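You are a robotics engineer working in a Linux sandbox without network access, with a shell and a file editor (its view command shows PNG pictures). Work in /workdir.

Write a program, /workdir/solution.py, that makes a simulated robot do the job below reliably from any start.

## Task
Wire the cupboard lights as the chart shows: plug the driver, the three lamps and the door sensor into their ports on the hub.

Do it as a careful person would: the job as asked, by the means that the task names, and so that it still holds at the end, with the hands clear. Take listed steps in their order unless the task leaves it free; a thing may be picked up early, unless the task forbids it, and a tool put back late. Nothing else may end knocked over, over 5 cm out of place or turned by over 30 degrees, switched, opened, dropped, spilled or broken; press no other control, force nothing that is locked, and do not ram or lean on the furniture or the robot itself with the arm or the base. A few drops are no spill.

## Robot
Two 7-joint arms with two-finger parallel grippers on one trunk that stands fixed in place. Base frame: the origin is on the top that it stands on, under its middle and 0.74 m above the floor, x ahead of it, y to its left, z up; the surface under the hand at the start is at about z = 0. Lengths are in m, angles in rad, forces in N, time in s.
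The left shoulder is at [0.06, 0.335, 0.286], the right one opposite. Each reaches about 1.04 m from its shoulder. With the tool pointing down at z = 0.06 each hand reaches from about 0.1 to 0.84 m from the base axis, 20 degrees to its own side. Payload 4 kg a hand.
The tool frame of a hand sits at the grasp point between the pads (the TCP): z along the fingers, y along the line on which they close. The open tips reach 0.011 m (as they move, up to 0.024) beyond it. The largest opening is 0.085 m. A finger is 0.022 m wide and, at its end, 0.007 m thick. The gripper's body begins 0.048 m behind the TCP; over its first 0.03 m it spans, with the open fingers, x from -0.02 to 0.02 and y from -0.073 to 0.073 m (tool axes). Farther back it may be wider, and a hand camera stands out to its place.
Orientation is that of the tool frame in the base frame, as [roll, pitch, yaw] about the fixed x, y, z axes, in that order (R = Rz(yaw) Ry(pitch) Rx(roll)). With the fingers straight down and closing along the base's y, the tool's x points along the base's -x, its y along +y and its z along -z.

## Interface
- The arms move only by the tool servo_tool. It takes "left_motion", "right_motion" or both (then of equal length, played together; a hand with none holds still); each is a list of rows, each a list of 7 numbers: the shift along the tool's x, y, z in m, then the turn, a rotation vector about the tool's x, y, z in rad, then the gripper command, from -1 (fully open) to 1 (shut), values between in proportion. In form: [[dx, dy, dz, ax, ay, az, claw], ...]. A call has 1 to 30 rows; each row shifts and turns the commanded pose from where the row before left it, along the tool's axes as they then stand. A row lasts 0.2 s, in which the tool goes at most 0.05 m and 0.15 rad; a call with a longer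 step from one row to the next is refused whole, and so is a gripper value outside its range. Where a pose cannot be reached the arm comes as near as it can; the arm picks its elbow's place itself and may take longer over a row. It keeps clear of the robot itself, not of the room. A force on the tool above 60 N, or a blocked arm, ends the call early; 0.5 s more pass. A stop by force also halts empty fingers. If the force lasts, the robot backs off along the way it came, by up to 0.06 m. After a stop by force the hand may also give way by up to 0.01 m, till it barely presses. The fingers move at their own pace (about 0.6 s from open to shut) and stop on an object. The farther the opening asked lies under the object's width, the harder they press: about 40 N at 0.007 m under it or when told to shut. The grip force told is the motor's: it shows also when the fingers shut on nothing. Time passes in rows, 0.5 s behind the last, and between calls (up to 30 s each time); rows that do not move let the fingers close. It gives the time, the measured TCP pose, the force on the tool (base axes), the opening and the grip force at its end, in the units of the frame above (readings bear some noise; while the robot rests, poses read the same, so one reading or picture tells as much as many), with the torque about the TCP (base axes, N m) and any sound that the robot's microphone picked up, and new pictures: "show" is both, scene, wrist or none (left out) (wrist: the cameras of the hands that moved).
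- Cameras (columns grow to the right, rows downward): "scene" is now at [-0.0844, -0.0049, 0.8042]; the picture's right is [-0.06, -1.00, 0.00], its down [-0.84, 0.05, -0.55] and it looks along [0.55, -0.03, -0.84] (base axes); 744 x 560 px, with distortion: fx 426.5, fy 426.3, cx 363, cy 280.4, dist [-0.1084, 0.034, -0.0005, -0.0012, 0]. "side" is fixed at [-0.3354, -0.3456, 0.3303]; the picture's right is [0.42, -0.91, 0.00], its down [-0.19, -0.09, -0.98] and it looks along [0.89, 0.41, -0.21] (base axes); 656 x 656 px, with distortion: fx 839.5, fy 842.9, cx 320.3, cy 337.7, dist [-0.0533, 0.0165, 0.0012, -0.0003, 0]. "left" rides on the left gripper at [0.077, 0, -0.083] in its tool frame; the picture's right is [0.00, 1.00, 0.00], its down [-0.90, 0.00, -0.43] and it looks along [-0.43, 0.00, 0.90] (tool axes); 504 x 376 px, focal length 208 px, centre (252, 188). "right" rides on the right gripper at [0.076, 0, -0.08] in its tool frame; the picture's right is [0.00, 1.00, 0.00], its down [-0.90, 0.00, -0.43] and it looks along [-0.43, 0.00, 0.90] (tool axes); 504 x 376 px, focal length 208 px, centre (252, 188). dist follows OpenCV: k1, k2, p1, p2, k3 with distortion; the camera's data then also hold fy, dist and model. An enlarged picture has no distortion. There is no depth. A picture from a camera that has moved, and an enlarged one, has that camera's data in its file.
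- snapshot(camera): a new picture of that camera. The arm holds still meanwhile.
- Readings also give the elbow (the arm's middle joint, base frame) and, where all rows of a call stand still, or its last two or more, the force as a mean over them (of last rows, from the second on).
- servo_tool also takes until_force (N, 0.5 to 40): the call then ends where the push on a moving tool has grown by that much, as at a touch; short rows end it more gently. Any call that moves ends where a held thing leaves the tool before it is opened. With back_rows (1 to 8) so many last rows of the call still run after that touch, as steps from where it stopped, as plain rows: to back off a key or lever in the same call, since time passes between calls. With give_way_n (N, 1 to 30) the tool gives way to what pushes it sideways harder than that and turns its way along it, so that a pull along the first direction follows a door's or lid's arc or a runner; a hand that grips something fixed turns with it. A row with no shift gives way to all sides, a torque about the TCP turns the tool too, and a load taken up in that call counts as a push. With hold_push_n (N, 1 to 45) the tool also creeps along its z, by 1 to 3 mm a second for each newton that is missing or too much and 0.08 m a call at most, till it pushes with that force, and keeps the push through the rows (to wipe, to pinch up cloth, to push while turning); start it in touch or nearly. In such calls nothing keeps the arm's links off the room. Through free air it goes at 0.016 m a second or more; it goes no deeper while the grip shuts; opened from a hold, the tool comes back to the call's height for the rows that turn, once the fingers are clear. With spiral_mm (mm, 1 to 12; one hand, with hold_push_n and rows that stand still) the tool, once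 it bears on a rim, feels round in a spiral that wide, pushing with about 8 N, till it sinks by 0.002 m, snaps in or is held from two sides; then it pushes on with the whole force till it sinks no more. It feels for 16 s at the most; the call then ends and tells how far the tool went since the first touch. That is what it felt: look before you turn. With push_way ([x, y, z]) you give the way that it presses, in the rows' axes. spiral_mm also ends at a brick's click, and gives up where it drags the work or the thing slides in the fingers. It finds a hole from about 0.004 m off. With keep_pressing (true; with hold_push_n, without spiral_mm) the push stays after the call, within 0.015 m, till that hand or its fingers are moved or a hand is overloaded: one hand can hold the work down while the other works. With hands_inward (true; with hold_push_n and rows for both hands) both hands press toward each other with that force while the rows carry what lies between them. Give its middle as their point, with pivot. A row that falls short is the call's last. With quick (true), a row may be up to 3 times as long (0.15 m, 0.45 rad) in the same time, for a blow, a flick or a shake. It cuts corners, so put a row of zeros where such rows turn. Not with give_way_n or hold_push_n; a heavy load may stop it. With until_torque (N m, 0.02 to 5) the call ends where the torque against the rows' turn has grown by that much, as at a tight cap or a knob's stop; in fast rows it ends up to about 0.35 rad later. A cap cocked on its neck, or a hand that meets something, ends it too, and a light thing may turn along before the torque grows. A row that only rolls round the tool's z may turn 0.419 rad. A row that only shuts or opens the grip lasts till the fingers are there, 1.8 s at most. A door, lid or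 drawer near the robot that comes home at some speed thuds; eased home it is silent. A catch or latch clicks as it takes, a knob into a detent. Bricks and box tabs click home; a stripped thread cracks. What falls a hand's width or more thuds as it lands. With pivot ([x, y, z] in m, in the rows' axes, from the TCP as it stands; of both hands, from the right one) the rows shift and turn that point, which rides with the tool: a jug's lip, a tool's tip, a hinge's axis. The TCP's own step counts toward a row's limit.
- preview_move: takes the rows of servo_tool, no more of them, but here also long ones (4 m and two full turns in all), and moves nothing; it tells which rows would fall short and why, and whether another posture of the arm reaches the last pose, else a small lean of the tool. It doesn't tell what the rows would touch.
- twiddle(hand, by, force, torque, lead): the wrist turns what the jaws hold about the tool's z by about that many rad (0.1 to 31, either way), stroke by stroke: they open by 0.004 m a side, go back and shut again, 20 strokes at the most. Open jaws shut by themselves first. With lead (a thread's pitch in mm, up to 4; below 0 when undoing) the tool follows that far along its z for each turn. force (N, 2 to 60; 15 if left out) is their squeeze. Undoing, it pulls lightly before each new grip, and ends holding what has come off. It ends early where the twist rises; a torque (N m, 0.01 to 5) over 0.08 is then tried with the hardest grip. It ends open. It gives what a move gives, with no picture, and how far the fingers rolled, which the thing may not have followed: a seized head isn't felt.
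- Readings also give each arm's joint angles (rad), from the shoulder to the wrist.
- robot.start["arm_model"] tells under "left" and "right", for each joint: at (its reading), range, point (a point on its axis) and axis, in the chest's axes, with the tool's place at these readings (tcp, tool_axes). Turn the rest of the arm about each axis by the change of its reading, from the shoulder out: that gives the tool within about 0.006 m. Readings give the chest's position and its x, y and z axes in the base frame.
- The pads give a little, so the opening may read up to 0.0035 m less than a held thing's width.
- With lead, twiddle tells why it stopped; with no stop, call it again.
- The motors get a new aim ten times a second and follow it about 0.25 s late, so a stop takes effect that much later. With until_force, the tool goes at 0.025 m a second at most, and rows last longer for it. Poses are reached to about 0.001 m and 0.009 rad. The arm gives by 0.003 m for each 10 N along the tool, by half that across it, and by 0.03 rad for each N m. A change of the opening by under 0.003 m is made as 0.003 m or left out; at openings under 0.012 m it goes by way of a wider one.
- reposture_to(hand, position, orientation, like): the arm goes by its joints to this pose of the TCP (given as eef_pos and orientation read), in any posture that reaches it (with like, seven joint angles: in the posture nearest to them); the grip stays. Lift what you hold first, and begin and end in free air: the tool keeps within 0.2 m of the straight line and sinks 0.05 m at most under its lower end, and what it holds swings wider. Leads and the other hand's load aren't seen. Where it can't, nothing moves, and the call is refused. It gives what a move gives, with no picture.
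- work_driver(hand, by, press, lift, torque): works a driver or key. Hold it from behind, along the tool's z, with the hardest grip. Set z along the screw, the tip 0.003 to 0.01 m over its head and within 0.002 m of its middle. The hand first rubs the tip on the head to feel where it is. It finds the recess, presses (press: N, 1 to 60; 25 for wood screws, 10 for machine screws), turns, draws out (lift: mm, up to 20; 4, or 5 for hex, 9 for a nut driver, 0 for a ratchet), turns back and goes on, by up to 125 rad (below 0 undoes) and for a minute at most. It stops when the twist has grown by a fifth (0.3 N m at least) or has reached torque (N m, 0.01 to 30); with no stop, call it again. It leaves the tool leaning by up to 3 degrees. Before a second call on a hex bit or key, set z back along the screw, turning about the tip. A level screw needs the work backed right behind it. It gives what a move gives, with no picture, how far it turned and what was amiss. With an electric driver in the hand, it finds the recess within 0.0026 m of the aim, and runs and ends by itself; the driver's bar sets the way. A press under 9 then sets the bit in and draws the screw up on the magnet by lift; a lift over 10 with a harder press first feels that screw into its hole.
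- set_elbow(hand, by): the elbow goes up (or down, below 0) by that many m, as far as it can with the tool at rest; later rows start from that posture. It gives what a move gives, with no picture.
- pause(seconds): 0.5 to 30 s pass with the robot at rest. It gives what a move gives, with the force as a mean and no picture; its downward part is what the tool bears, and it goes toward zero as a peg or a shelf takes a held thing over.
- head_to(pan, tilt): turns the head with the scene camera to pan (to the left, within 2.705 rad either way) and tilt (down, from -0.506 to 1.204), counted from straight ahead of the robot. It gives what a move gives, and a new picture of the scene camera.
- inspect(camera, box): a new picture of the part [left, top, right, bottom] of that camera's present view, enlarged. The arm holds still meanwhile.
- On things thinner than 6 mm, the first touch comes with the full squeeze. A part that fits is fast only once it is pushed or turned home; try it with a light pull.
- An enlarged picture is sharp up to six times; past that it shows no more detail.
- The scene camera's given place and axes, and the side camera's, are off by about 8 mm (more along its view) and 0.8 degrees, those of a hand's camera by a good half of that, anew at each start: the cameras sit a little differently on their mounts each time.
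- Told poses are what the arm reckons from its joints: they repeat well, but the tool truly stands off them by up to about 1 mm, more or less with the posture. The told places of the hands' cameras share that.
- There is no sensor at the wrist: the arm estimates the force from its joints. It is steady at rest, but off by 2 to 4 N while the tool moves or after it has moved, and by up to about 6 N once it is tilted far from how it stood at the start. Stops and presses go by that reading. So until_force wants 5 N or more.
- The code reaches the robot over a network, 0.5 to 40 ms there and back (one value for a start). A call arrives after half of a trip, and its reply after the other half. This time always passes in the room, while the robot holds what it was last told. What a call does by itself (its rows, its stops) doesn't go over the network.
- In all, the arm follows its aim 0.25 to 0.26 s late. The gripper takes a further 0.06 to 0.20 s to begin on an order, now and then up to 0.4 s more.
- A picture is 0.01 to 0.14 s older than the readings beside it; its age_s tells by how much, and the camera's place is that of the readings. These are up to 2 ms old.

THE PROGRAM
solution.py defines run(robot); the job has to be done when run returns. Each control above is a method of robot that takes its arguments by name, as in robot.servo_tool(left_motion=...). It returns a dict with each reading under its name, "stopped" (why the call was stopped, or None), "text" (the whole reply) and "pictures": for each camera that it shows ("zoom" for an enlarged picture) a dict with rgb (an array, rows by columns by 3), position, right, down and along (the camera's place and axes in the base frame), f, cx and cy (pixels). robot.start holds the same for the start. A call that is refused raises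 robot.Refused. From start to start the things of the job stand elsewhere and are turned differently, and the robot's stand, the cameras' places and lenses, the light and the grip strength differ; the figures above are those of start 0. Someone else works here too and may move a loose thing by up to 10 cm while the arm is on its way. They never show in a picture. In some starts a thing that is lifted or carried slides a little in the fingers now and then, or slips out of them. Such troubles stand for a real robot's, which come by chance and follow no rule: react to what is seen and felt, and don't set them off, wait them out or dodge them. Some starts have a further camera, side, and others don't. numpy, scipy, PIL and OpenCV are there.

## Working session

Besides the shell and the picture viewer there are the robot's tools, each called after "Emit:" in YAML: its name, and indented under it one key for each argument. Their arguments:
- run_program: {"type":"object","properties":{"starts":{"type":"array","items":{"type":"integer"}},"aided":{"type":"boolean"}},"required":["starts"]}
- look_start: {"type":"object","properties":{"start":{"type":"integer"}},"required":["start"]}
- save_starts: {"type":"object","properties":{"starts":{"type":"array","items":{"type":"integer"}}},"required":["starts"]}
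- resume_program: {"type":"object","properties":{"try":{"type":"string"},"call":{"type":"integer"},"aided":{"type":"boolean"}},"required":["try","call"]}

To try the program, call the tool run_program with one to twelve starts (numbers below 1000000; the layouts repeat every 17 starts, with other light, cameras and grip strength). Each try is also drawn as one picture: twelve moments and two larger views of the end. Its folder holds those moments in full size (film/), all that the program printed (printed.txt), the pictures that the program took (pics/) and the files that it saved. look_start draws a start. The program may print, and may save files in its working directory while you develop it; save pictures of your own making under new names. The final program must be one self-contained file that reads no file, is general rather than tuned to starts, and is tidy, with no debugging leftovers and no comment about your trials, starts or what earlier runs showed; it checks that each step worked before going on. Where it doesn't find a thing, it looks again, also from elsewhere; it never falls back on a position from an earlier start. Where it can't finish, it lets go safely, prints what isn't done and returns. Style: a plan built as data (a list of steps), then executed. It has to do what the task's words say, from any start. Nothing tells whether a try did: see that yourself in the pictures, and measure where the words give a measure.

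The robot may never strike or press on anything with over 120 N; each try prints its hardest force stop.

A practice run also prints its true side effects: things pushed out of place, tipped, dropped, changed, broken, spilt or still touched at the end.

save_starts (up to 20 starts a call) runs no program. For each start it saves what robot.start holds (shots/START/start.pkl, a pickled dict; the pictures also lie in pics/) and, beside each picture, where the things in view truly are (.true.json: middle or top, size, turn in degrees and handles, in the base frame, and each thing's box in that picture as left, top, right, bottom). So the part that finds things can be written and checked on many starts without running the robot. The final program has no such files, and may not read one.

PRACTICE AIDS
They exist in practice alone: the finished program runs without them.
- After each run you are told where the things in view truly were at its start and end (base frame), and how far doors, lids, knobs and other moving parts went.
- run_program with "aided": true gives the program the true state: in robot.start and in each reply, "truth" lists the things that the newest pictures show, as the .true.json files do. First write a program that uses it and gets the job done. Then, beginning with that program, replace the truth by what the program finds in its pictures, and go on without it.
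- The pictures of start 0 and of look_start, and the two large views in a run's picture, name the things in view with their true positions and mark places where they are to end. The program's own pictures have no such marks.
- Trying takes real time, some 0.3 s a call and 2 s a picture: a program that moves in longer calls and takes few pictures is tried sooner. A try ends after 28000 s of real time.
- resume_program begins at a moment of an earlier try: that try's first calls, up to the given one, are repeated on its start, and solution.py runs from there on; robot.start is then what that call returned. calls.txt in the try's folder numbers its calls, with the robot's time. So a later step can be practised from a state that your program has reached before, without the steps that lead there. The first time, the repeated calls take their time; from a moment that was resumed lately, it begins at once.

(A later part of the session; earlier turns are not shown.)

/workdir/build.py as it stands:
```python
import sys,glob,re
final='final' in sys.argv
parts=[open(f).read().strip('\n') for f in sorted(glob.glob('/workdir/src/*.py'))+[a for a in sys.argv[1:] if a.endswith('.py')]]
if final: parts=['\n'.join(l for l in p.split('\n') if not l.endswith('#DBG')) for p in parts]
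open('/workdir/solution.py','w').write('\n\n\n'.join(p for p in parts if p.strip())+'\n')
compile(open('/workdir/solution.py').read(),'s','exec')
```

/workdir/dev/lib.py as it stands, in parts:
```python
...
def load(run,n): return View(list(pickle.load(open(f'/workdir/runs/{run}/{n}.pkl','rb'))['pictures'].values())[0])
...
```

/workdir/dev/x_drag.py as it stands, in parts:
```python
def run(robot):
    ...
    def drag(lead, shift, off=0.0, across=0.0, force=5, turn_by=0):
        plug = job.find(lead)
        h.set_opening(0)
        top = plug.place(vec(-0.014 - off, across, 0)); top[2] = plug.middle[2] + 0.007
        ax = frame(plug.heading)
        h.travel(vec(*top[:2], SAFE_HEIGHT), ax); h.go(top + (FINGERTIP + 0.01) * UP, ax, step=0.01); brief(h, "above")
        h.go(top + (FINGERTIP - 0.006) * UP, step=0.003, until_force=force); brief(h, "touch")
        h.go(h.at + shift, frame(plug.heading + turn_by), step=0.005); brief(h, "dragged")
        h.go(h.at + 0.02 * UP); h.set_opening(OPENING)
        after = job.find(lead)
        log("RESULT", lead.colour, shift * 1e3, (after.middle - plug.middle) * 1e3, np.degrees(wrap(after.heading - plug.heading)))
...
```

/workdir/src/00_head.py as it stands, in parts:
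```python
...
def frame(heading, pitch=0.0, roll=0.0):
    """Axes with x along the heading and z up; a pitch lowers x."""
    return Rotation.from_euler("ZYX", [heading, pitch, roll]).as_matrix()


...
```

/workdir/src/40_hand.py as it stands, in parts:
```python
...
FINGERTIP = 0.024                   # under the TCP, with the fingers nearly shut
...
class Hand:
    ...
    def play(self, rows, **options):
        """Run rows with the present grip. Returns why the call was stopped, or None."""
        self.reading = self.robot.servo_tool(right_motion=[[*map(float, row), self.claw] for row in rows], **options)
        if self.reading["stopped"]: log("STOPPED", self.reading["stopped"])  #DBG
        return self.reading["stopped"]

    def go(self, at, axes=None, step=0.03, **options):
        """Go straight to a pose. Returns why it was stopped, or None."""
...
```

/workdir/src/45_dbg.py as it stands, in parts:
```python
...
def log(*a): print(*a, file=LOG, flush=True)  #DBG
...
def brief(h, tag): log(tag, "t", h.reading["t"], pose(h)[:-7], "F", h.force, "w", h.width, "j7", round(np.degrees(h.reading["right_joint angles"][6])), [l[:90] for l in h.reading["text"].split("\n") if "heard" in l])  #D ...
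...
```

```bash
cd /workdir && python dev/sum.py 012 | cut -c1-170; sed -n '/green plug/,$p' runs/012_start2005/log.txt | cut -c1-170 | head -70
```

```text
## 012_start2001 [6, 6, 5, 6, 6, 4, 3, 6, 2] [430.  -74.7  36.1] -0.16 [  0.7  -0.8 -14.3   6.4  -0.8   2.1] 0.21
    grip [ 17.5   0.  -19.5] [0.  0.2 0. ] m=0.00 seen [ 18.2  -0.2 -19.3] [-0.2 -4.6  0.1] m=1.00
    cands 5 hovers 5 grips 5 snaps 5 minmatch 0.98
## 012_start2002 [6, 6, 6, 6, 6, 4, 3, 6, 3] [429.7 -75.8  37.3] -0.21 [ 1.8  5.4 -5.8 12.9 -7.6  9.3] 0.25
    cands 5 hovers 5 grips 5 snaps 5 minmatch 0.98
## 012_start2003 [6, 6, 6, 6, 6, 5, 3, 6, 3] [430.1 -75.3  36.8] -0.05 [ 1.6 -1.9  2.5 11.   2.  -4.9] 0.22
    cands 5 hovers 5 grips 5 snaps 5 minmatch 0.98
## 012_start2004 [5, 6, 6, 6, 6, 4, 3, 6, 3] [430.1 -75.4  37.2] 0.02 [ 0.3 -5.2 -6.1 -2.7 -2.9  1.2] 0.19
    cands 5 hovers 5 grips 5 snaps 5 minmatch 0.99
## 012_start2005 [6, 6, 6, 6, 6, 5, 3, 6, 3] [429.9 -74.4  36.5] 0.13 [ 0.6 -2.1 -1.7 -1.7  2.2 -8.2] 0.14
    grip [ 17.9   0.  -18.5] [  0. -14.   0.] m=0.00 seen [ 16.9   0.1 -14.1] [ -0.2 -26.4   0.3] m=0.92
    STOPPED stopped in row 5 (right hand): the force on the tool changed by as much as was asked; the commanded pose now lies on the row's line, as far along as the tool 
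    TROUBLE wire port S it has to be gripped anew
    ===== the green plug (port S) 2
    MOVED green [ 801. -114.   25.] identified [632.4 -84.   25. ] [116.9   0.5  -0.8] m=1.00
    grip [ 19.    0.  -22.4] [ 0.  -0.4  0. ] m=0.00 seen [ 18.7   0.  -24.4] [ 0.1  0.5 -0.2] m=0.99
    cands 6 hovers 6 grips 6 snaps 5 minmatch 0.0
## 012_start2006 [5, 6, 6, 6, 6, 5, 3, 6, 3] [429.7 -75.2  36.9] 0.08 [ 2.7 -2.9 -2.7 -1.  -4.2  1.6] 0.13
    cands 5 hovers 5 grips 5 snaps 5 minmatch 0.99
## 012_start2007 [6, 6, 6, 6, 6, 5, 3, 6, 3] [429.7 -75.3  37.3] 0.02 [-6.8  2.1 -0.5 -4.9  4.8  2.7] 0.13
    grip [ 17.7   0.  -18.9] [  0.  -11.1   0. ] m=0.00 seen [ 18.6   0.1 -15.9] [  0.6 -26.5  -1.9] m=1.00
    STOPPED stopped in row 5 (right hand): the force on the tool changed by as much as was asked; the commanded pose now lies on the row's line, as far along as the tool 
    TROUBLE wire port S it has to be gripped anew
    ===== the green plug (port S) 2
    MOVED green [778. -84.  25.] identified [630.5 -82.2  25.7] [151.7   0.8  -1.1] m=1.00
    grip [ 17.5   0.  -21.1] [0. 0. 0.] m=0.00 seen [ 17.6  -0.  -24.2] [ 0.2  0.1 -0.3] m=1.00
    cands 6 hovers 6 grips 6 snaps 5 minmatch 0.0
## 012_start2008 [6, 6, 6, 6, 6, 5, 3, 6, 3] [429.5 -75.7  36.7] 0.0 [-2.7  6.  -5.8  8.   1.3  6.2] 0.15
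    cands 5 hovers 5 grips 5 snaps 5 minmatch 0.97
## 012_start2009 [6, 6, 6, 6, 6, 5, 3, 6, 3] [430.2 -75.3  37.1] 0.0 [ 2.  -0.   3.6 -1.7  5.2 -7.9] 0.13
    grip [ 18.5   0.  -20. ] [0.  0.1 0. ] m=0.00 seen [ 18.8  -0.2 -19.8] [-0.2 -4.4  0. ] m=1.00
    cands 5 hovers 5 grips 5 snaps 5 minmatch 0.98
## 012_start2010 [6, 6, 6, 6, 6, 5, 3, 6, 3] [429.9 -75.   36.4] -0.11 [-1.1 -2.4  6.9  1.  -4.5 -7.3] 0.15
    cands 5 hovers 5 grips 5 snaps 5 minmatch 0.97
## 012_start2011 [6, 6, 6, 6, 6, 4, 3, 6, 3] [429.5 -75.8  37.3] -0.01 [-1.8  1.7 -6.5  8.8 -8.   4. ] 0.2
    cands 5 hovers 5 grips 5 snaps 5 minmatch 0.97
## 012_start2012 [6, 6, 6, 6, 6, 5, 3, 6, 3] [429.5 -75.6  36. ] 0.17 [-8.2  0.9  0.8 -3.4  3.4 -6.1] 0.17
    cands 5 hovers 5 grips 5 snaps 5 minmatch 1.0
===== the green plug (port S) 1
candidate [ 811.4 -114.8   24.3]
identified [ 794.7 -112.    25. ] [175.    0.2  -1.4] m=1.00
hover free [ 795.1 -111.8   24.3] [175.1   0.2   0.5] m=1.00 lying [ 795.  -111.8   24.5] [175.1   0.    0.2] m=1.00
down t 219.4 [ 807.6 -114.7   46.5] [174.   13.9  -5.8] F [-0.5  0.5  2.4] w 0.0216 j7 144 []
  wanted [ 807.4 -114.9   45.7]
shut t 220.3 [ 807.7 -115.    46.7] [174.   13.9  -5.8] F [-0.6  0.1  2.4] w 0.0164 j7 144 []
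carry t 221.6 [ 807.2 -114.1   66.5] [174.   13.9  -5.8] F [-2.   0.4  0.2] w 0.0164 j7 144 []
carry t 225.1 [ 808.7 -111.4   67.1] [ 86.9   8.2 -17.5] F [-1.1 -0.5  1.2] w 0.016 j7 55 []
carry t 237.1 [ 524.  -111.2   68.2] [89.9 13.9  0.2] F [ 0.3 -1.3  1.4] w 0.016 j7 31 []
carry t 238.0 [ 525.3 -111.9   57.8] [90.2 14.4 -0.3] F [-0.3 -1.1  2. ] w 0.016 j7 30 []
grip [ 17.9   0.  -18.5] [  0. -14.   0.] m=0.00 seen [ 16.9   0.1 -14.1] [ -0.2 -26.4   0.3] m=0.92
carry t 239.6 [ 525.6 -112.    78.9] [90.2 14.3 -0.4] F [-1.1  0.   0.7] w 0.016 j7 32 []
carry t 240.3 [ 525.2 -110.7   77.5] [90.3 14.4 -0.3] F [-0.6  0.4  1.5] w 0.016 j7 32 []
carry t 241.0 [ 525.2 -109.7   78.1] [90.  19.7  0.3] F [-1.1 -0.1  1.4] w 0.016 j7 30 []
carry t 246.4 [ 646.5 -109.9   77.7] [90.3 20.2 -0.2] F [-1.2  0.4  0.7] w 0.016 j7 47 []
carry t 249.5 [648.1 -92.9  78.7] [174.6  20.2   0.2] F [-0.7 -1.   0.2] w 0.016 j7 104 []
carry t 250.8 [647.6 -94.2  59.6] [175.4  19.6  -0.3] F [ 0.  -1.4  1.1] w 0.016 j7 104 []
STOPPED stopped in row 5 (right hand): the force on the tool changed by as much as was asked; the commanded pose now lies on the row's line, as far along as the tool got
TROUBLE wire port S it has to be gripped anew
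home green [ 0. -0.  0.] [524.9 -74.2  36.5] [90.1  0.   0. ] m=0.00
===== the green plug (port S) 2
candidate [639.2 -97.8  24.3]
identified [632.4 -84.   25. ] [116.9   0.5  -0.8] m=1.00
hover free [632.5 -83.8  24.5] [117.    0.2  -0.9] m=0.99 lying [632.4 -83.8  24.7] [117.    0.1  -0.5] m=0.99
down t 267.8 [ 640.7 -100.7   46.3] [117.3   0.4  -0.1] F [-1.8 -0.3  1.9] w 0.022 j7 75 []
  wanted [640.6 -99.8  46.2]
shut t 268.7 [ 640.6 -100.7   47.2] [117.3   0.5  -0.1] F [-1.8 -0.5  1.4] w 0.016 j7 75 []
carry t 270.0 [ 641.  -100.5   67.3] [117.3   0.4  -0.1] F [-1.2 -0.4  0.3] w 0.016 j7 75 []
carry t 271.3 [ 640.4 -117.5   65.9] [90.2  0.3 -0. ] F [-0.6  0.9 -0.4] w 0.016 j7 52 []
carry t 276.4 [ 525.7 -117.8   67.8] [90.4  0.3 -0.1] F [-0.7 -0.8 -0.1] w 0.016 j7 41 []
carry t 277.2 [ 524.2 -118.1   58. ] [90.   0.3 -0.1] F [-0.5 -0.5  0.1] w 0.016 j7 40 []
grip [ 19.    0.  -22.4] [ 0.  -0.4  0. ] m=0.00 seen [ 18.7   0.  -24.4] [ 0.1  0.5 -0.2] m=0.99
   push [  1.  -17.5   0.5] [0. 0. 0.] 
   push [  0.9 -15.3   0.4] [-0.1  0.1  0. ] 
   push [  0.5 -13.1  -0.7] [-1.1 -1.5 -0.1] 
   push [  0.2 -11.5  -0.9] [-0.8 -3.1 -1.9] 
   push [  0.  -10.3  -0.9] [-0.7 -5.3 -0.3] 
   push [ 0.2 -9.8 -0.9] [-1.2 -6.2  0. ] 
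   push [ 0.2 -6.8 -1.1] [-1.3 -4.1 -0.6] 
   push [ 0.1 -6.3 -1.1] [-2.3 -7.1  0.5] 
   push [ 0.1 -5.9 -1. ] [-2.8 -8.8  1. ] 
   push [ 0.3 -5.6 -0.9] [ -3.2 -10.3   1.4] 
   push [ 0.3 -5.2 -0.8] [ -3.4 -11.5   1.8] 
   push [ 0.4 -5.1 -1. ] [ -3.5 -12.8   2.1] 
   push [ 0.4 -4.8 -1. ] [ -3.3 -14.1   2.4] 
   push [ 0.4 -0.3 -0.9] [ -3.  -10.8   0.8] snap
eased t 288.7 [525.3 -93.2  60.1] [90.1 -0.1 -0.3] F [-2.2 -5.  -1.6] w 0.016 j7 39 []
home green [-0.  -0.   3.4] [524.9 -74.2  39.5] [90.1 -1.8 -1.1] m=1.00
home black [-0.   0.1 -0.8] [334.9 -74.5  35.8] [90.1  0.2 -0.2] m=0.99
home red [-0.2 -0.2  0.4] [372.7 -74.7  36.9] [90.   0.  -0.9] m=1.00
home yellow [-0.1  0.3  3.4] [448.8 -74.   39.8] [90.2 -1.2  1.7] m=1.00
home blue [0.6 0.8 3.3] [487.4 -73.5  39.7] [89.6 -0.6 -0.4] m=0.98
home green [0.8 0.6 3.6] [525.7 -73.5  39.7] [89.9 -1.8 -1.7] m=0.99
```

```bash
cd /workdir && sed -n '/green plug/,$p' runs/012_start2007/log.txt | cut -c1-170 | grep -v push | head -50; ls runs/012_start2007 runs/012_start2007/film | head -100 | tr '\n' ' '
```

```text
===== the green plug (port S) 1
candidate [788.3 -85.1  25.1]
identified [771.1 -83.2  25.7] [175.9   0.3  -0.9] m=1.00
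hover free [771.8 -82.9  24.7] [176.    0.3  -1.3] m=1.00 lying [771.6 -82.9  25. ] [176.    0.   -1.4] m=1.00
down t 222.3 [785.1 -85.9  46. ] [175.4  11.1  -5. ] F [ 0.3 -2.2 -2.3] w 0.022 j7 142 []
  wanted [785.4 -85.6  45.9]
shut t 223.5 [785.2 -85.9  46.9] [175.4  11.1  -5.1] F [ 0.7 -1.8 -2.3] w 0.0163 j7 142 []
carry t 224.8 [785.1 -85.4  67.3] [175.4  11.1  -5.1] F [-1.2 -0.1 -1.3] w 0.0163 j7 143 []
carry t 228.1 [ 784.8 -113.9   66.4] [ 88.2   7.3 -12.4] F [ 1.2  0.2 -2.4] w 0.0163 j7 56 []
carry t 239.0 [ 525.4 -113.8   67.9] [90.  11.2 -0.2] F [ 1.5 -1.1 -0.2] w 0.016 j7 29 []
carry t 239.9 [ 524.4 -113.8   59.2] [90.  11.2 -0.2] F [ 1.4  1.6 -1.1] w 0.016 j7 28 []
grip [ 17.7   0.  -18.9] [  0.  -11.1   0. ] m=0.00 seen [ 18.6   0.1 -15.9] [  0.6 -26.5  -1.9] m=1.00
carry t 241.4 [ 524.9 -114.    80.9] [89.7 11.   0.1] F [ 1.   0.4 -1.5] w 0.016 j7 29 []
carry t 242.1 [ 524.6 -111.9   81.6] [90.3 11.   0.1] F [ 1.9  0.2 -0.3] w 0.016 j7 29 []
carry t 243.1 [ 524.9 -112.1   81.2] [89.9 20.4 -0.1] F [ 1.7  1.3 -1.1] w 0.016 j7 27 []
carry t 248.6 [ 647.3 -112.3   80.3] [90.  19.8  0. ] F [-0.4  1.2 -3.1] w 0.016 j7 45 []
carry t 251.9 [648.1 -83.8  82.6] [176.   20.1   0.1] F [ 0.4 -2.5 -1.5] w 0.016 j7 103 []
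carry t 253.2 [648.5 -84.7  62.8] [176.1  20.3   0.1] F [ 0.6 -0.6 -2.8] w 0.016 j7 102 []
STOPPED stopped in row 5 (right hand): the force on the tool changed by as much as was asked; the commanded pose now lies on the row's line, as far along as the tool got
TROUBLE wire port S it has to be gripped anew
home green [-0.  0.  0.] [524.7 -75.3  37.3] [90.  0.  0.] m=0.00
===== the green plug (port S) 2
candidate [643.8 -90.2  25.1]
identified [630.5 -82.2  25.7] [151.7   0.8  -1.1] m=1.00
hover free [630.1 -82.1  26.1] [151.8   0.7  -0.5] m=1.00 lying [630.1 -82.1  26.3] [151.8   0.1  -0.2] m=0.99
down t 271.1 [645.7 -90.1  47.6] [151.7   0.1   0.1] F [ 0.5  0.1 -1.3] w 0.022 j7 104 []
  wanted [645.9 -90.6  47.9]
shut t 272.1 [645.6 -90.1  47.5] [151.7   0.1   0.1] F [ 0.4  0.  -1.2] w 0.016 j7 104 []
carry t 273.4 [645.8 -90.3  67.1] [151.7   0.1   0.1] F [ 0.4  0.3 -2.8] w 0.016 j7 105 []
carry t 275.7 [ 645.7 -117.5   66.6] [90.2 -0.2  0.1] F [ 0.5 -0.8 -0.6] w 0.016 j7 49 []
carry t 281.0 [ 524.5 -118.    65.9] [89.8 -0.1 -0. ] F [ 0.3  0.1 -1.2] w 0.016 j7 36 []
carry t 281.8 [ 524.7 -117.3   58.8] [89.9 -0.1  0.1] F [ 0.9  0.4 -1.4] w 0.016 j7 35 []
grip [ 17.5   0.  -21.1] [0. 0. 0.] m=0.00 seen [ 17.6  -0.  -24.2] [ 0.2  0.1 -0.3] m=1.00
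eased t 294.3 [525.  -92.4  61.9] [89.9  0.5  0.1] F [-1.1 -3.4  0.8] w 0.016 j7 34 []
home green [-0.   0.6  2.8] [524.9 -74.7  39.9] [90.7 -1.  -1.1] m=0.99
home black [ 0.  -0.  -0.1] [334.7 -75.4  37.2] [89.9  0.2 -1.6] m=0.99
home red [0.  0.3 0.3] [372.8 -75.1  37.6] [90.1 -0.1 -0.6] m=1.00
home yellow [0.2 0.2 1.6] [448.9 -75.1  39. ] [89.5 -0.2  1.4] m=1.00
home blue [-0.1  0.4  4. ] [486.5 -74.9  41. ] [89.7 -2.1  0.2] m=1.00
home green [0.2 0.3 3.7] [525.  -75.   40.7] [90.4 -1.4 -2.4] m=0.99
runs/012_start2007: calls.txt film film.png k001_chart.pkl k002_wide.pkl k003_close.pkl k004_hover.pkl k005_held.pkl k006_home.pkl k007_wide.pkl k008_close.pkl k009_hover.pkl k010_held.pkl k011_home.pkl k012_wide.pkl k013_close.pkl k014_hover.pkl k015_held.pkl k016_home.pkl k017_wide.pkl k018_close.pkl k019_hover.pkl k020_held.pkl k021_home.pkl k022_wide.pkl k023_close.pkl k024_hover.pkl k025_held.pkl k026_home.pkl k027_wide.pkl k028_close.pkl k029_hover.pkl k030_held.pkl k031_home.pkl k032_home.pkl k033_home.pkl k034_home.pkl k035_home.pkl k036_home.pkl log.txt pics printed.txt solution.py  runs/012_start2007/film: 00_0s.png 01_20s.png 02_42s.png 03_68s.png 04_86s.png 05_105s.png 06_124s.png 07_150s.png 08_178s.png 09_222s.png 10_267s.png 11_307s.png 
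```

```bash
cd /workdir && cat > dev/grips.py <<'E'
import sys,glob,re,numpy as np
np.set_printoptions(precision=1,suppress=True,linewidth=200)
R={}
for d in sorted(sum([glob.glob(f'/workdir/runs/{a}_*') for a in sys.argv[1:]],[])):
    for l in open(d+'/log.txt'):
        if l.startswith('====='): col=l.split()[2]; n=l.split()[-1]
        if l.startswith('shut'): sh=l
        m=re.match(r'grip \[(.*?)\] \[(.*?)\] m=\S+ seen \[(.*?)\] \[(.*?)\] m=(\S+)',l)
        if m:
            a,b,c,e=[np.array([float(x) for x in g.split()]) for g in m.groups()[:4]]
            R.setdefault(col,[]).append((d.split('start')[-1],n,a[2],b[1],c[0]-a[0],c[2]-a[2],e[1]-b[1],sh.split('F')[1].split('w')[1].split()[0]))
for col,r in R.items():
    print(col)
    if col=='green':
        for x in sorted(r,key=lambda x:x[3]): print('  %s try%s z %.1f pitch %.1f | dx %.1f dz %.1f dp %.1f w %s'%x)
    else:
        print('  dz',np.array([x[5] for x in r]));print('  dp',np.array([x[6] for x in r]))
E
python dev/grips.py 008 009 012
```

```text
black
  dz [-0.2 -0.2 -0.2 -1.   0.   0.1 -0.4 -0.5 -1.  -0.6 -0.5 -0.4 -0.6 -0.7  0.3 -0.2 -0.1 -0.4  0.5  0.  -0.1 -0.5 -1.  -0.3 -0.5 -0.2 -0.1  0.2]
  dp [ 1.3 -0.1 -0.8  1.7  1.1  0.7 -0.9 -2.6  1.5  1.7  1.5  1.7  1.4  1.2 -1.   0.9  1.   1.  -1.3  1.2  1.2  1.5  1.6  1.1  1.3  1.2 -1.3  0.5]
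red
  dz [ 0.3 -0.1  0.2 -2.1  0.   0.   0.5 -0.4 -0.3  0.  -0.2 -0.2 -0.3 -0.1 -1.6  0.3  0.2  0.2 -0.5 -0.2 -0.6  0.  -0.2  0.2  0.2 -0.2  0.3  0.2]
  dp [-0.1 -0.1 -0.4 -1.9 -0.4 -0.3 -2.7 -0.2  0.   0.   0.5  0.1  0.6 -0.1 -4.1 -2.3 -4.8 -0.7  0.   0.2 -0.1  0.  -2.8 -0.4 -4.5  0.1 -0.2 -0.7]
yellow
  dz [-1.2 -0.4 -0.2 -0.8 -1.1  0.4 -0.2 -0.6 -0.8 -0.9 -0.9 -0.4 -1.1 -0.5 -1.1 -1.2 -0.7 -0.8 -0.6 -0.4 -0.7 -0.8  0.  -1.1 -0.4 -0.7 -0.1 -0.8]
  dp [-2.3 -0.3 -0.4 -0.3  0.4 -0.7 -0.2 -0.5  0.2  0.4  0.3 -0.1  0.5 -0.5  0.5  0.7  0.   0.9  0.   0.7  0.3 -0.2 -0.6  0.6 -0.1  0.5 -0.4 -0.2]
blue
  dz [-2.8  0.  -0.2 -1.4  0.1  0.1 -0.2  0.1 -1.  -0.3 -0.3  0.3  0.2 -0.9 -0.4 -1.6 -0.7  0.3 -0.6 -0.1 -0.2 -0.1 -0.3 -0.3  0.1  0.1 -0.2 -0.1]
  dp [-4.1  0.  -0.5 -6.4  0.1 -0.7 -0.5 -0.8 -2.8 -0.2  0.2 -0.6 -0.5 -2.  -0.4  0.5  0.6 -0.9  0.3  0.1  0.1 -0.4 -1.2 -0.1 -0.6 -0.2 -0.1 -0.4]
green
  2005 try1 z -18.5 pitch -14.0 | dx -1.0 dz 4.4 dp -12.4 w 0.0164
  118 try1 z -18.0 pitch -13.0 | dx 0.3 dz -0.8 dp -0.1 w 0.0165
  2007 try1 z -18.9 pitch -11.1 | dx 0.9 dz 3.0 dp -15.4 w 0.0163
  103 try1 z -18.9 pitch -11.0 | dx 0.3 dz -0.7 dp -0.2 w 0.0163
  2006 try1 z -19.3 pitch -10.8 | dx -0.5 dz -0.1 dp 0.0 w 0.0164
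  107 try1 z -18.7 pitch -9.2 | dx -0.4 dz 1.6 dp -4.2 w 0.0165
  2004 try1 z -20.3 pitch -8.8 | dx 0.3 dz 0.0 dp -0.2 w 0.0164
  117 try1 z -18.4 pitch -8.6 | dx -0.3 dz 0.5 dp -0.2 w 0.0164
  2011 try1 z -18.1 pitch -8.0 | dx -0.2 dz -0.2 dp 0.3 w 0.0164
  116 try1 z -17.7 pitch -7.8 | dx 0.3 dz -0.1 dp -0.5 w 0.016
  110 try1 z -18.3 pitch -7.4 | dx -0.4 dz 1.0 dp -0.9 w 0.016
  2003 try1 z -17.3 pitch -7.3 | dx -0.1 dz 0.1 dp -0.4 w 0.0163
  115 try1 z -18.0 pitch -6.6 | dx -0.4 dz -1.1 dp 0.8 w 0.0163
  2002 try1 z -18.1 pitch -6.5 | dx 0.0 dz -1.4 dp -0.2 w 0.0164
  106 try1 z -18.1 pitch -6.3 | dx -1.1 dz -0.2 dp 0.1 w 0.0164
  112 try1 z -18.7 pitch -6.3 | dx -0.2 dz 0.0 dp -0.4 w 0.0164
  111 try1 z -18.9 pitch -6.2 | dx -0.3 dz -1.5 dp -1.4 w 0.016
  113 try1 z -18.1 pitch -5.9 | dx -0.5 dz 1.1 dp -0.9 w 0.0165
  2001 try1 z -18.8 pitch -5.9 | dx 0.2 dz 0.4 dp -0.1 w 0.0164
  2010 try1 z -18.7 pitch -5.9 | dx 0.1 dz 1.1 dp -1.0 w 0.0163
  114 try1 z -19.7 pitch -5.8 | dx -0.1 dz -0.1 dp 0.0 w 0.0161
  109 try1 z -19.1 pitch -5.0 | dx 0.5 dz -0.7 dp -12.4 w 0.0164
  2009 try1 z -19.6 pitch -3.6 | dx -0.1 dz -0.3 dp 0.1 w 0.016
  105 try1 z -19.5 pitch -3.4 | dx 0.8 dz -0.9 dp 0.3 w 0.0158
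  2012 try1 z -20.1 pitch -1.8 | dx -0.3 dz -0.4 dp 0.2 w 0.016
  108 try1 z -19.3 pitch -1.7 | dx 0.6 dz -2.0 dp -1.1 w 0.016
  109 try2 z -21.4 pitch -1.1 | dx 0.0 dz -0.5 dp 0.8 w 0.0159
  104 try1 z -20.1 pitch -0.8 | dx -0.6 dz -0.5 dp 0.9 w 0.016
  2008 try1 z -20.3 pitch -0.7 | dx -0.2 dz 0.0 dp 0.0 w 0.0161
  2005 try2 z -22.4 pitch -0.4 | dx -0.3 dz -2.0 dp 0.9 w 0.016
  2007 try2 z -21.1 pitch 0.0 | dx 0.1 dz -3.1 dp 0.1 w 0.016
```

View /workdir/runs/012_start2005/film.png

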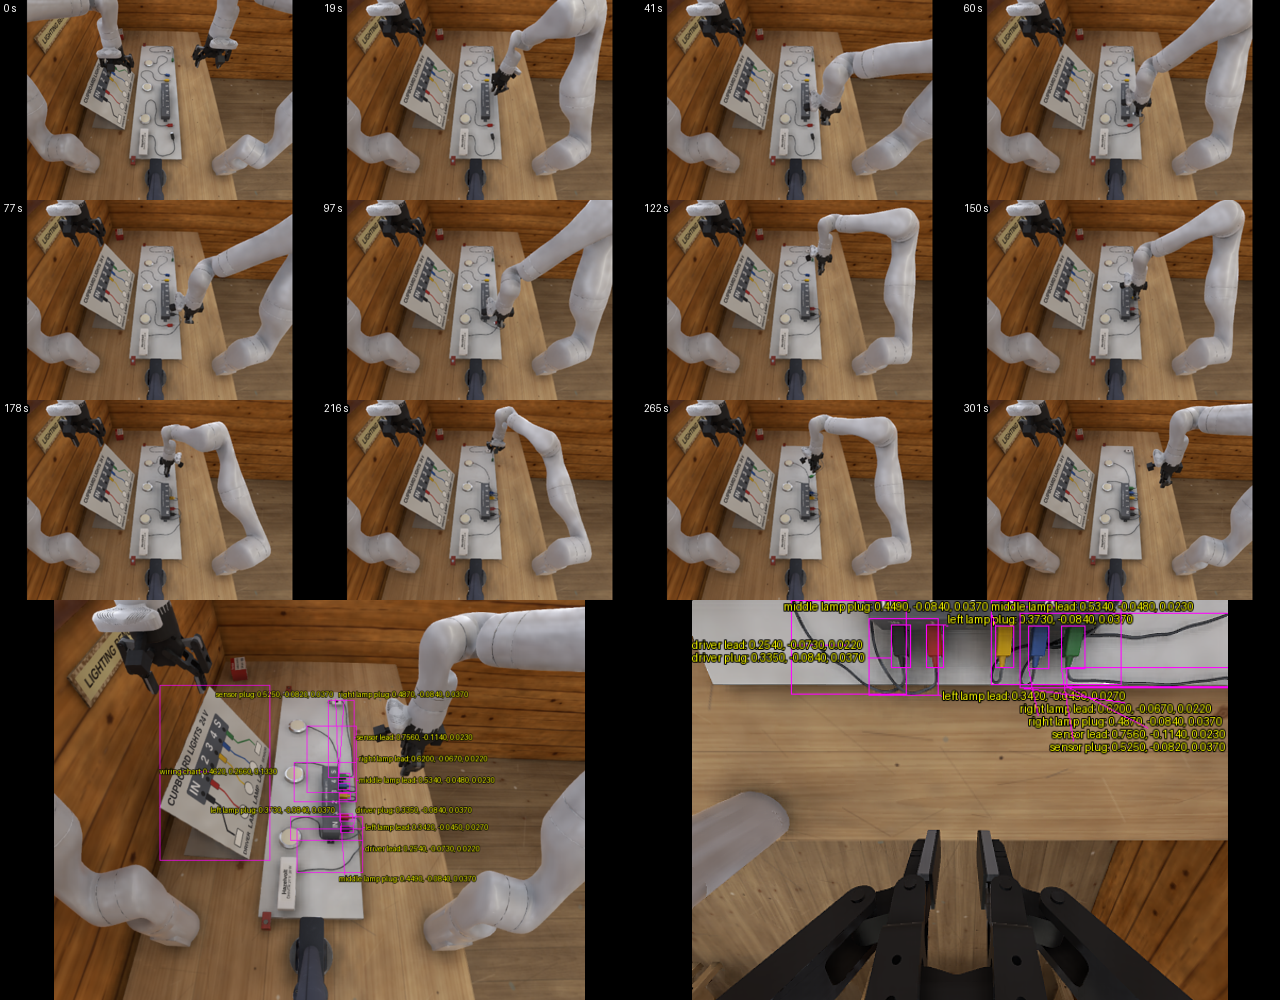

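```bash
cd /workdir && python - <<'E'
s=open('dev/x_drag.py').read()
s=s.replace('h.go(h.at + shift, frame(plug.heading + turn_by), step=0.005); brief(h, "dragged")','h.play([np.zeros(6)] * 4, hold_push_n=7); brief(h, "pressed")\n        h.go(h.at + shift, frame(plug.heading + turn_by), step=0.005, hold_push_n=7); brief(h, "dragged")')
s=s.replace("(FINGERTIP - 0.006)","(FINGERTIP - 0.012)")
open('dev/x_drag.py','w').write(s)
E
python build.py dev/x_drag.py
```

```text
(no output)
```

Emit:
run_program:
  starts: [0]
  aided: true

```text
start 0: the program ran to its end; ended at 203 s after 137 calls; force stops 1, the hardest at 60 N; side effects: none; picture: runs/013_start0/film.png
truly, at the start (base frame, m): driver lead middle [0.139, -0.021, 0.02]; driver plug middle [0.187, -0.087, 0.025], turned -91.0 degrees; left lamp lead middle [0.362, 0.03, 0.02]; left lamp plug middle [0.266, -0.051, 0.025], turned 178.0 degrees; middle lamp lead middle [0.635, 0.041, 0.02]; middle lamp plug middle [0.589, -0.093, 0.025], turned -179.0 degrees; right lamp lead middle [0.799, -0.021, 0.02]; right lamp plug middle [0.704, -0.075, 0.025], turned 173.0 degrees; sensor lead middle [0.927, -0.041, 0.02]; sensor plug middle [0.786, -0.1, 0.025], turned 80.0 degrees; wiring chart middle [0.556, 0.244, 0.133], turned 3.0 degrees
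truly, at the end (base frame, m): driver lead middle [0.138, -0.018, 0.02]; driver plug middle [0.186, -0.082, 0.025], turned -91.0 degrees; left lamp lead middle [0.361, 0.026, 0.02]; left lamp plug middle [0.268, -0.064, 0.025], turned 179.0 degrees; middle lamp lead middle [0.631, 0.044, 0.02]; middle lamp plug middle [0.595, -0.083, 0.025], turned -165.0 degrees; right lamp lead middle [0.743, -0.073, 0.02]; right lamp plug middle [0.694, -0.182, 0.008], turned -119.0 degrees; sensor lead middle [0.927, -0.041, 0.02]; sensor plug middle [0.786, -0.1, 0.025], turned 80.0 degrees; wiring chart middle [0.556, 0.244, 0.133], turned 3.0 degrees
```

```bash
cd /workdir && grep -v candidate runs/013_start0/log.txt | cut -c1-130
```

```text
hub [6, 6, 6, 6, 6, 5, 3, 6, 3] [429.9 -75.2  37.3] 0.02 [ -2.4  -1.7 -14.8   2.1  -3.   -1.7] 0.14
white [0.6 0.6 0.6]
identified [196.5 -86.5  26. ] [-1.  -1.6  0.6] m=0.97
above t 38.4 [182.  -86.2  67.1] [-1.1 -0.3  0.1] F [-0.3 -1.3 -1. ] w 0.0 j7 -70 []
STOPPED stopped in row 6 (right hand): the force on the tool changed by as much as was asked; the commanded pose now lies on the r
touch t 40.1 [182.3 -87.   55.7] [-1.1 -0.3  0.1] F [-0.9 -1.6  0. ] w 0.0 j7 -70 []
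pressed t 41.4 [182.5 -86.7  55.7] [-1.1 -0.2  0.1] F [-1.  -2.6  7.7] w 0.0 j7 -69 []
dragged t 43.0 [182.7 -61.   53.7] [-0.7  0.1 -0. ] F [ 0.6 -1.6  0.2] w 0.0 j7 -70 []
identified [195.5 -81.9  26. ] [-1.1 -1.7  0.4] m=0.98
RESULT black [ 0. 25.  0.] [-1.   4.7  0. ] -0.07109195727498616
identified [265.8 -59.8  25.5] [-91.7   0.4   0.4] m=1.00
above t 62.2 [266.3 -33.5  66.8] [-91.8   0.2   0.2] F [ 0.2 -0.9 -0.1] w 0.0 j7 -120 []
STOPPED stopped in row 6 (right hand): the force on the tool changed by as much as was asked; the commanded pose now lies on the r
touch t 63.9 [266.  -33.7  55.9] [-91.7   0.2   0.1] F [ 0.4 -1.4  2. ] w 0.0 j7 -119 []
pressed t 65.2 [266.  -33.7  55.9] [-91.7   0.2   0.1] F [ 0.  -2.5  6.5] w 0.0 j7 -119 []
dragged t 67.1 [266.7 -62.1  55.7] [-91.7   0.2   0.2] F [-0.2  3.   6.1] w 0.0 j7 -115 []
identified [267.6 -73.3  25. ] [-90.6   2.2   0. ] m=1.00
RESULT red [  0. -30.   0.] [  1.5 -13.6  -0.1] 1.115245347993682
identified [ 589.3 -101.4   26.4] [-89.1  -0.    0.4] m=1.00
above t 91.4 [594.8 -88.2  66.3] [-89.    0.2   0.1] F [ 1.7 -0.1 -0.3] w 0.0 j7 -88 []
STOPPED stopped in row 6 (right hand): the force on the tool changed by as much as was asked; the commanded pose now lies on the r
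touch t 93.2 [594.7 -87.6  55.8] [-89.1   0.2   0.1] F [0.8 0.  0. ] w 0.0 j7 -88 []
pressed t 94.5 [594.8 -87.6  55.8] [-89.1   0.2   0.2] F [-1.9 -1.2  7.8] w 0.0 j7 -88 []
dragged t 96.4 [624.7 -88.1  42.7] [-89.1   0.2  -0.2] F [-1.9 -0.3  0.2] w 0.0 j7 -89 []
identified [ 589.6 -101.4   24.9] [-90.2   4.    0.7] m=0.99
RESULT yellow [30.  0.  0.] [ 0.5 -0.1 -0.5] -1.0967774199489255
identified [ 589.7 -101.4   26.9] [-90.2  -1.4   0.4] m=1.00
above t 118.0 [589.3 -88.2  67.4] [-90.1   0.   -0.2] F [ 1.3 -0.9 -0.4] w 0.0 j7 -88 []
STOPPED stopped in row 7 (right hand): the force on the tool changed by as much as was asked; the commanded pose now lies on the r
touch t 120.0 [589.8 -87.4  55.6] [-90.1   0.   -0.2] F [-0.3 -1.2  0.3] w 0.0 j7 -88 []
pressed t 121.3 [589.9 -87.5  55.6] [-90.1   0.1  -0.2] F [-3.3 -2.4  8.2] w 0.0 j7 -88 []
dragged t 122.8 [592.1 -70.6  55.7] [-55.7  -0.4   0.1] F [ 0.4 -5.1  6.2] w 0.0 j7 -61 []
identified [597.7 -91.5  26.5] [-74.4  -0.3   0.6] m=1.00
RESULT yellow [ 0. 20.  0.] [ 4.3  9.4 -0.2] 15.859103318930753
identified [702.3 -83.9  25.6] [-97.    0.1   0.5] m=1.00
hover free [702.4 -84.   25.5] [-97.1  -0.2  -0.6] m=1.00 lying [702.5 -84.   25.4] [-97.1   0.   -0.1] m=1.00
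down t 145.5 [704.2 -66.4  44.5] [-97.   0.  -0.] F [-0.3 -1.9 -1.7] w 0.022 j7 -108 []
  wanted [704.7 -66.1  45.4]
shut t 146.6 [705.3 -65.7  45.3] [-97.    0.    0.1] F [ 0.1 -1.3 -0.9] w 0.016 j7 -108 []
identified [ 702.6 -165.9    5.6] [-21.7   7.5 102.6] m=0.89
above t 167.8 [ 689.1 -159.8   48.3] [-21.8   0.1   0. ] F [ 0.1 -0.6  0.3] w 0.0 j7 -28 []
STOPPED stopped in row 7 (right hand): the force on the tool changed by as much as was asked; the commanded pose now lies on the r
touch t 169.6 [ 689.9 -161.1   37.7] [-21.8   0.1   0. ] F [-0.6 -0.6  1.2] w 0.0 j7 -28 []
pressed t 170.9 [ 690.  -161.    37.6] [-21.8   0.1   0. ] F [-3.3 -1.   6.9] w 0.0 j7 -28 []
STOPPED stopped in row 4 (right hand): the force on the tool passed its limit at 60 N (the readings are from after the stop); the 
dragged t 172.5 [ 691.9 -142.2   37.1] [-21.4  -0.5   0.2] F [-0.5 -0.2 -1.4] w 0.0 j7 -29 []
identified [ 705.6 -162.3   11.3] [-17.3   0.6 100.4] m=0.97
RESULT blue [ 0. 20.  0.] [2.5 2.6 4. ] 4.473448645177626
identified [ 705.  -162.3    6.8] [-17.6   8.6   1.7] m=0.92
above t 189.8 [ 692.7 -157.9   49.7] [-17.3  -0.1   0.2] F [ 0.2  0.6 -0.1] w 0.0 j7 -24 []
STOPPED stopped in row 7 (right hand): the force on the tool changed by as much as was asked; the commanded pose now lies on the r
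touch t 191.7 [ 692.2 -157.8   37.8] [-17.3  -0.1   0.2] F [0.2 0.1 1.2] w 0.0 j7 -24 []
pressed t 193.1 [ 692.3 -157.7   37.7] [-17.3  -0.1   0.2] F [-1.8 -0.5  6.7] w 0.0 j7 -24 []
dragged t 194.8 [ 694.  -186.6   37.9] [-17.5  -0.2   0.5] F [1.2 2.  6.3] w 0.0 j7 -21 []
identified [ 702.1 -186.3    8. ] [-29.3   3.    0.4] m=0.99
RESULT blue [  0. -30.   0.] [ -1.8 -21.4  -0.1] -11.702167308146084
```

```bash
cd /workdir && for d in runs/010_start*; do echo $d; grep -E "INJECT|TRUTH|=====" $d/log.txt | cut -c1-110 | awk '!seen[$0]++' | head -24; done; grep -n "HUB_TAB\|field" src/*.py; python - <<'E'
import json,glob
d=json.load(open(sorted(glob.glob('shots/0/pics/*scene.true.json'))[0]))
d=d if isinstance(d,list) else d.get('things',d)
for t in d: print({k:v for k,v in t.items() if k in('name','centre','size','yaw')})
E
```

```text
runs/010_start1
===== the black plug (port IN) 1
INJECT t 59.4 [ 276.2 -118.5   64.7] [89.7  0.8  0.3] F [-0.6  1.1 -2. ] w 0.016 j7 21 []
===== the black plug (port IN) 2
TRUTH [([0.281, -0.103, 0.025], 56.0, 90, [0.018, 0.032])]
===== the red plug (port 1) 1
INJECT t 121.7 [ 335.2 -118.5   80.6] [90.  -0.1  0.1] F [-1.1 -0.7 -1.9] w 0.016 j7 17 []
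===== the red plug (port 1) 2
TRUTH [([0.331, -0.119, 0.044], 45.0, 103, [0.031, 0.056])]
===== the red plug (port 1) 3
TRUTH [([0.332, -0.121, 0.043], 40.0, 103, [0.031, 0.055])]
===== the yellow plug (port 3) 1
INJECT t 206.2 [ 449.  -118.5   57.5] [90.1 -0.1 -0.3] F [ 0.2 -0.4 -2.2] w 0.016 j7 26 []
===== the yellow plug (port 3) 2
TRUTH [([0.473, -0.102, 0.027], 97.0, 80, [0.016, 0.037])]
===== the blue plug (port 4) 1
INJECT t 260.3 [657.8 -86.7  64.6] [10.  -0.2  0. ] F [-0.2 -1.3  0.3] w 0.016 j7 -26 []
===== the blue plug (port 4) 2
TRUTH [([0.665, -0.096, 0.025], -37.0, 90, [0.018, 0.032])]
===== the green plug (port S) 1
INJECT t 338.2 [ 524.4 -115.4   57.8] [89.8 10.8 -0.1] F [ 0.7 -0.4 -1. ] w 0.016 j7 28 []
===== the green plug (port S) 2
TRUTH [([0.527, -0.111, 0.025], 122.0, 90, [0.018, 0.032])]
runs/010_start2
===== the black plug (port IN) 1
INJECT t 62.7 [ 295.8 -118.3   65. ] [90.   0.5 -0. ] F [-0.6 -0.1  0.4] w 0.0161 j7 22 []
===== the black plug (port IN) 2
TRUTH [([0.293, -0.095, 0.025], 68.0, 90, [0.018, 0.032])]
===== the red plug (port 1) 1
INJECT t 124.4 [ 354.  -119.3   81.4] [90.1 -0.5  0. ] F [-1.2 -1.5 -1. ] w 0.0161 j7 20 []
===== the red plug (port 1) 2
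TRUTH [([0.353, -0.114, 0.027], 53.0, 87, [0.017, 0.037])]
===== the red plug (port 1) 3
TRUTH [([0.353, -0.113, 0.025], 52.0, 89, [0.018, 0.033])]
===== the red plug (port 1) 4
TRUTH [([0.346, -0.111, 0.027], 52.0, 80, [0.016, 0.037])]
===== the red plug (port 1) 5
TRUTH [([0.343, -0.113, 0.026], 50.0, 85, [0.017, 0.034])]
===== the red plug (port 1) 6
TRUTH [([0.343, -0.113, 0.026], 50.0, 86, [0.017, 0.034])]
===== the red plug (port 1) 7
TRUTH [([0.343, -0.113, 0.026], 51.0, 85, [0.017, 0.034])]
===== the yellow plug (port 3) 1
INJECT t 225.9 [619.7 -79.8  65.3] [-11.2  -0.1  -0.2] F [ 0.7 -0.4 -1.2] w 0.0161 j7 -43 []
===== the yellow plug (port 3) 2
TRUTH [([0.629, -0.088, 0.025], -63.0, 90, [0.018, 0.032])]
===== the blue plug (port 4) 1
INJECT t 300.1 [ 692.9 -108.9   65.6] [62.8 -0.6 -0.1] F [ 0.4 -0.3 -1.2] w 0.0161 j7 29 []
runs/010_start3
===== the black plug (port IN) 1
INJECT t 54.2 [179.6 -85.4  63.2] [32.3  0.1  0.2] F [-0.1  2.7  1.9] w 0.016 j7 -26 []
===== the black plug (port IN) 2
TRUTH [([0.188, -0.078, 0.025], 8.0, 90, [0.018, 0.032])]
===== the red plug (port 1) 1
INJECT t 127.5 [ 365.1 -119.5   79.7] [89.9  0.2 -0.1] F [-2.4  1.   1.7] w 0.016 j7 21 []
===== the red plug (port 1) 2
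TRUTH [([0.351, -0.106, 0.027], 75.0, 90, [0.018, 0.036])]
===== the red plug (port 1) 3
TRUTH [([0.349, -0.108, 0.025], 64.0, 90, [0.018, 0.032])]
===== the red plug (port 1) 4
===== the red plug (port 1) 5
===== the red plug (port 1) 6
===== the red plug (port 1) 7
===== the yellow plug (port 3) 1
INJECT t 230.8 [ 499.1 -118.3   63.1] [90.3  0.1 -0. ] F [1.9 1.4 2.9] w 0.016 j7 36 []
===== the yellow plug (port 3) 2
TRUTH [([0.535, -0.116, 0.026], 18.0, 90, [0.018, 0.033])]
===== the blue plug (port 4) 1
INJECT t 296.3 [ 631.7 -118.8   64.6] [90.2  0.  -0.2] F [0.  0.6 0.7] w 0.016 j7 48 []
===== the blue plug (port 4) 2
TRUTH [([0.676, -0.152, 0.01], -12.0, 76, [-0.002, 0.023])]
===== the blue plug (port 4) 3
===== the blue plug (port 4) 4
src/00_head.py:3:from dataclasses import dataclass, field
src/10_hub.py:9:HUB_TAB = 0.016             # the screw tab at each end
{'name': 'driver lead', 'centre': [0.139, -0.021, 0.02]}
{'name': 'driver plug', 'centre': [0.187, -0.087, 0.025], 'size': [0.016, 0.014, 0.037], 'yaw': -91.0}
{'name': 'left lamp lead', 'centre': [0.362, 0.03, 0.02]}
{'name': 'left lamp plug', 'centre': [0.266, -0.051, 0.025], 'size': [0.016, 0.014, 0.038], 'yaw': 178.0}
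{'name': 'middle lamp lead', 'centre': [0.635, 0.041, 0.02]}
{'name': 'middle lamp plug', 'centre': [0.589, -0.093, 0.025], 'size': [0.016, 0.014, 0.038], 'yaw': -179.0}
{'name': 'right lamp lead', 'centre': [0.799, -0.021, 0.02]}
{'name': 'right lamp plug', 'centre': [0.704, -0.075, 0.025], 'size': [0.016, 0.014, 0.038], 'yaw': 173.0}
{'name': 'sensor lead', 'centre': [0.927, -0.041, 0.02]}
{'name': 'sensor plug', 'centre': [0.786, -0.1, 0.025], 'size': [0.016, 0.014, 0.042], 'yaw': 80.0}
{'name': 'wiring chart', 'centre': [0.556, 0.244, 0.133], 'size': [0.42, 0.193, 0.265], 'yaw': 3.0}
```

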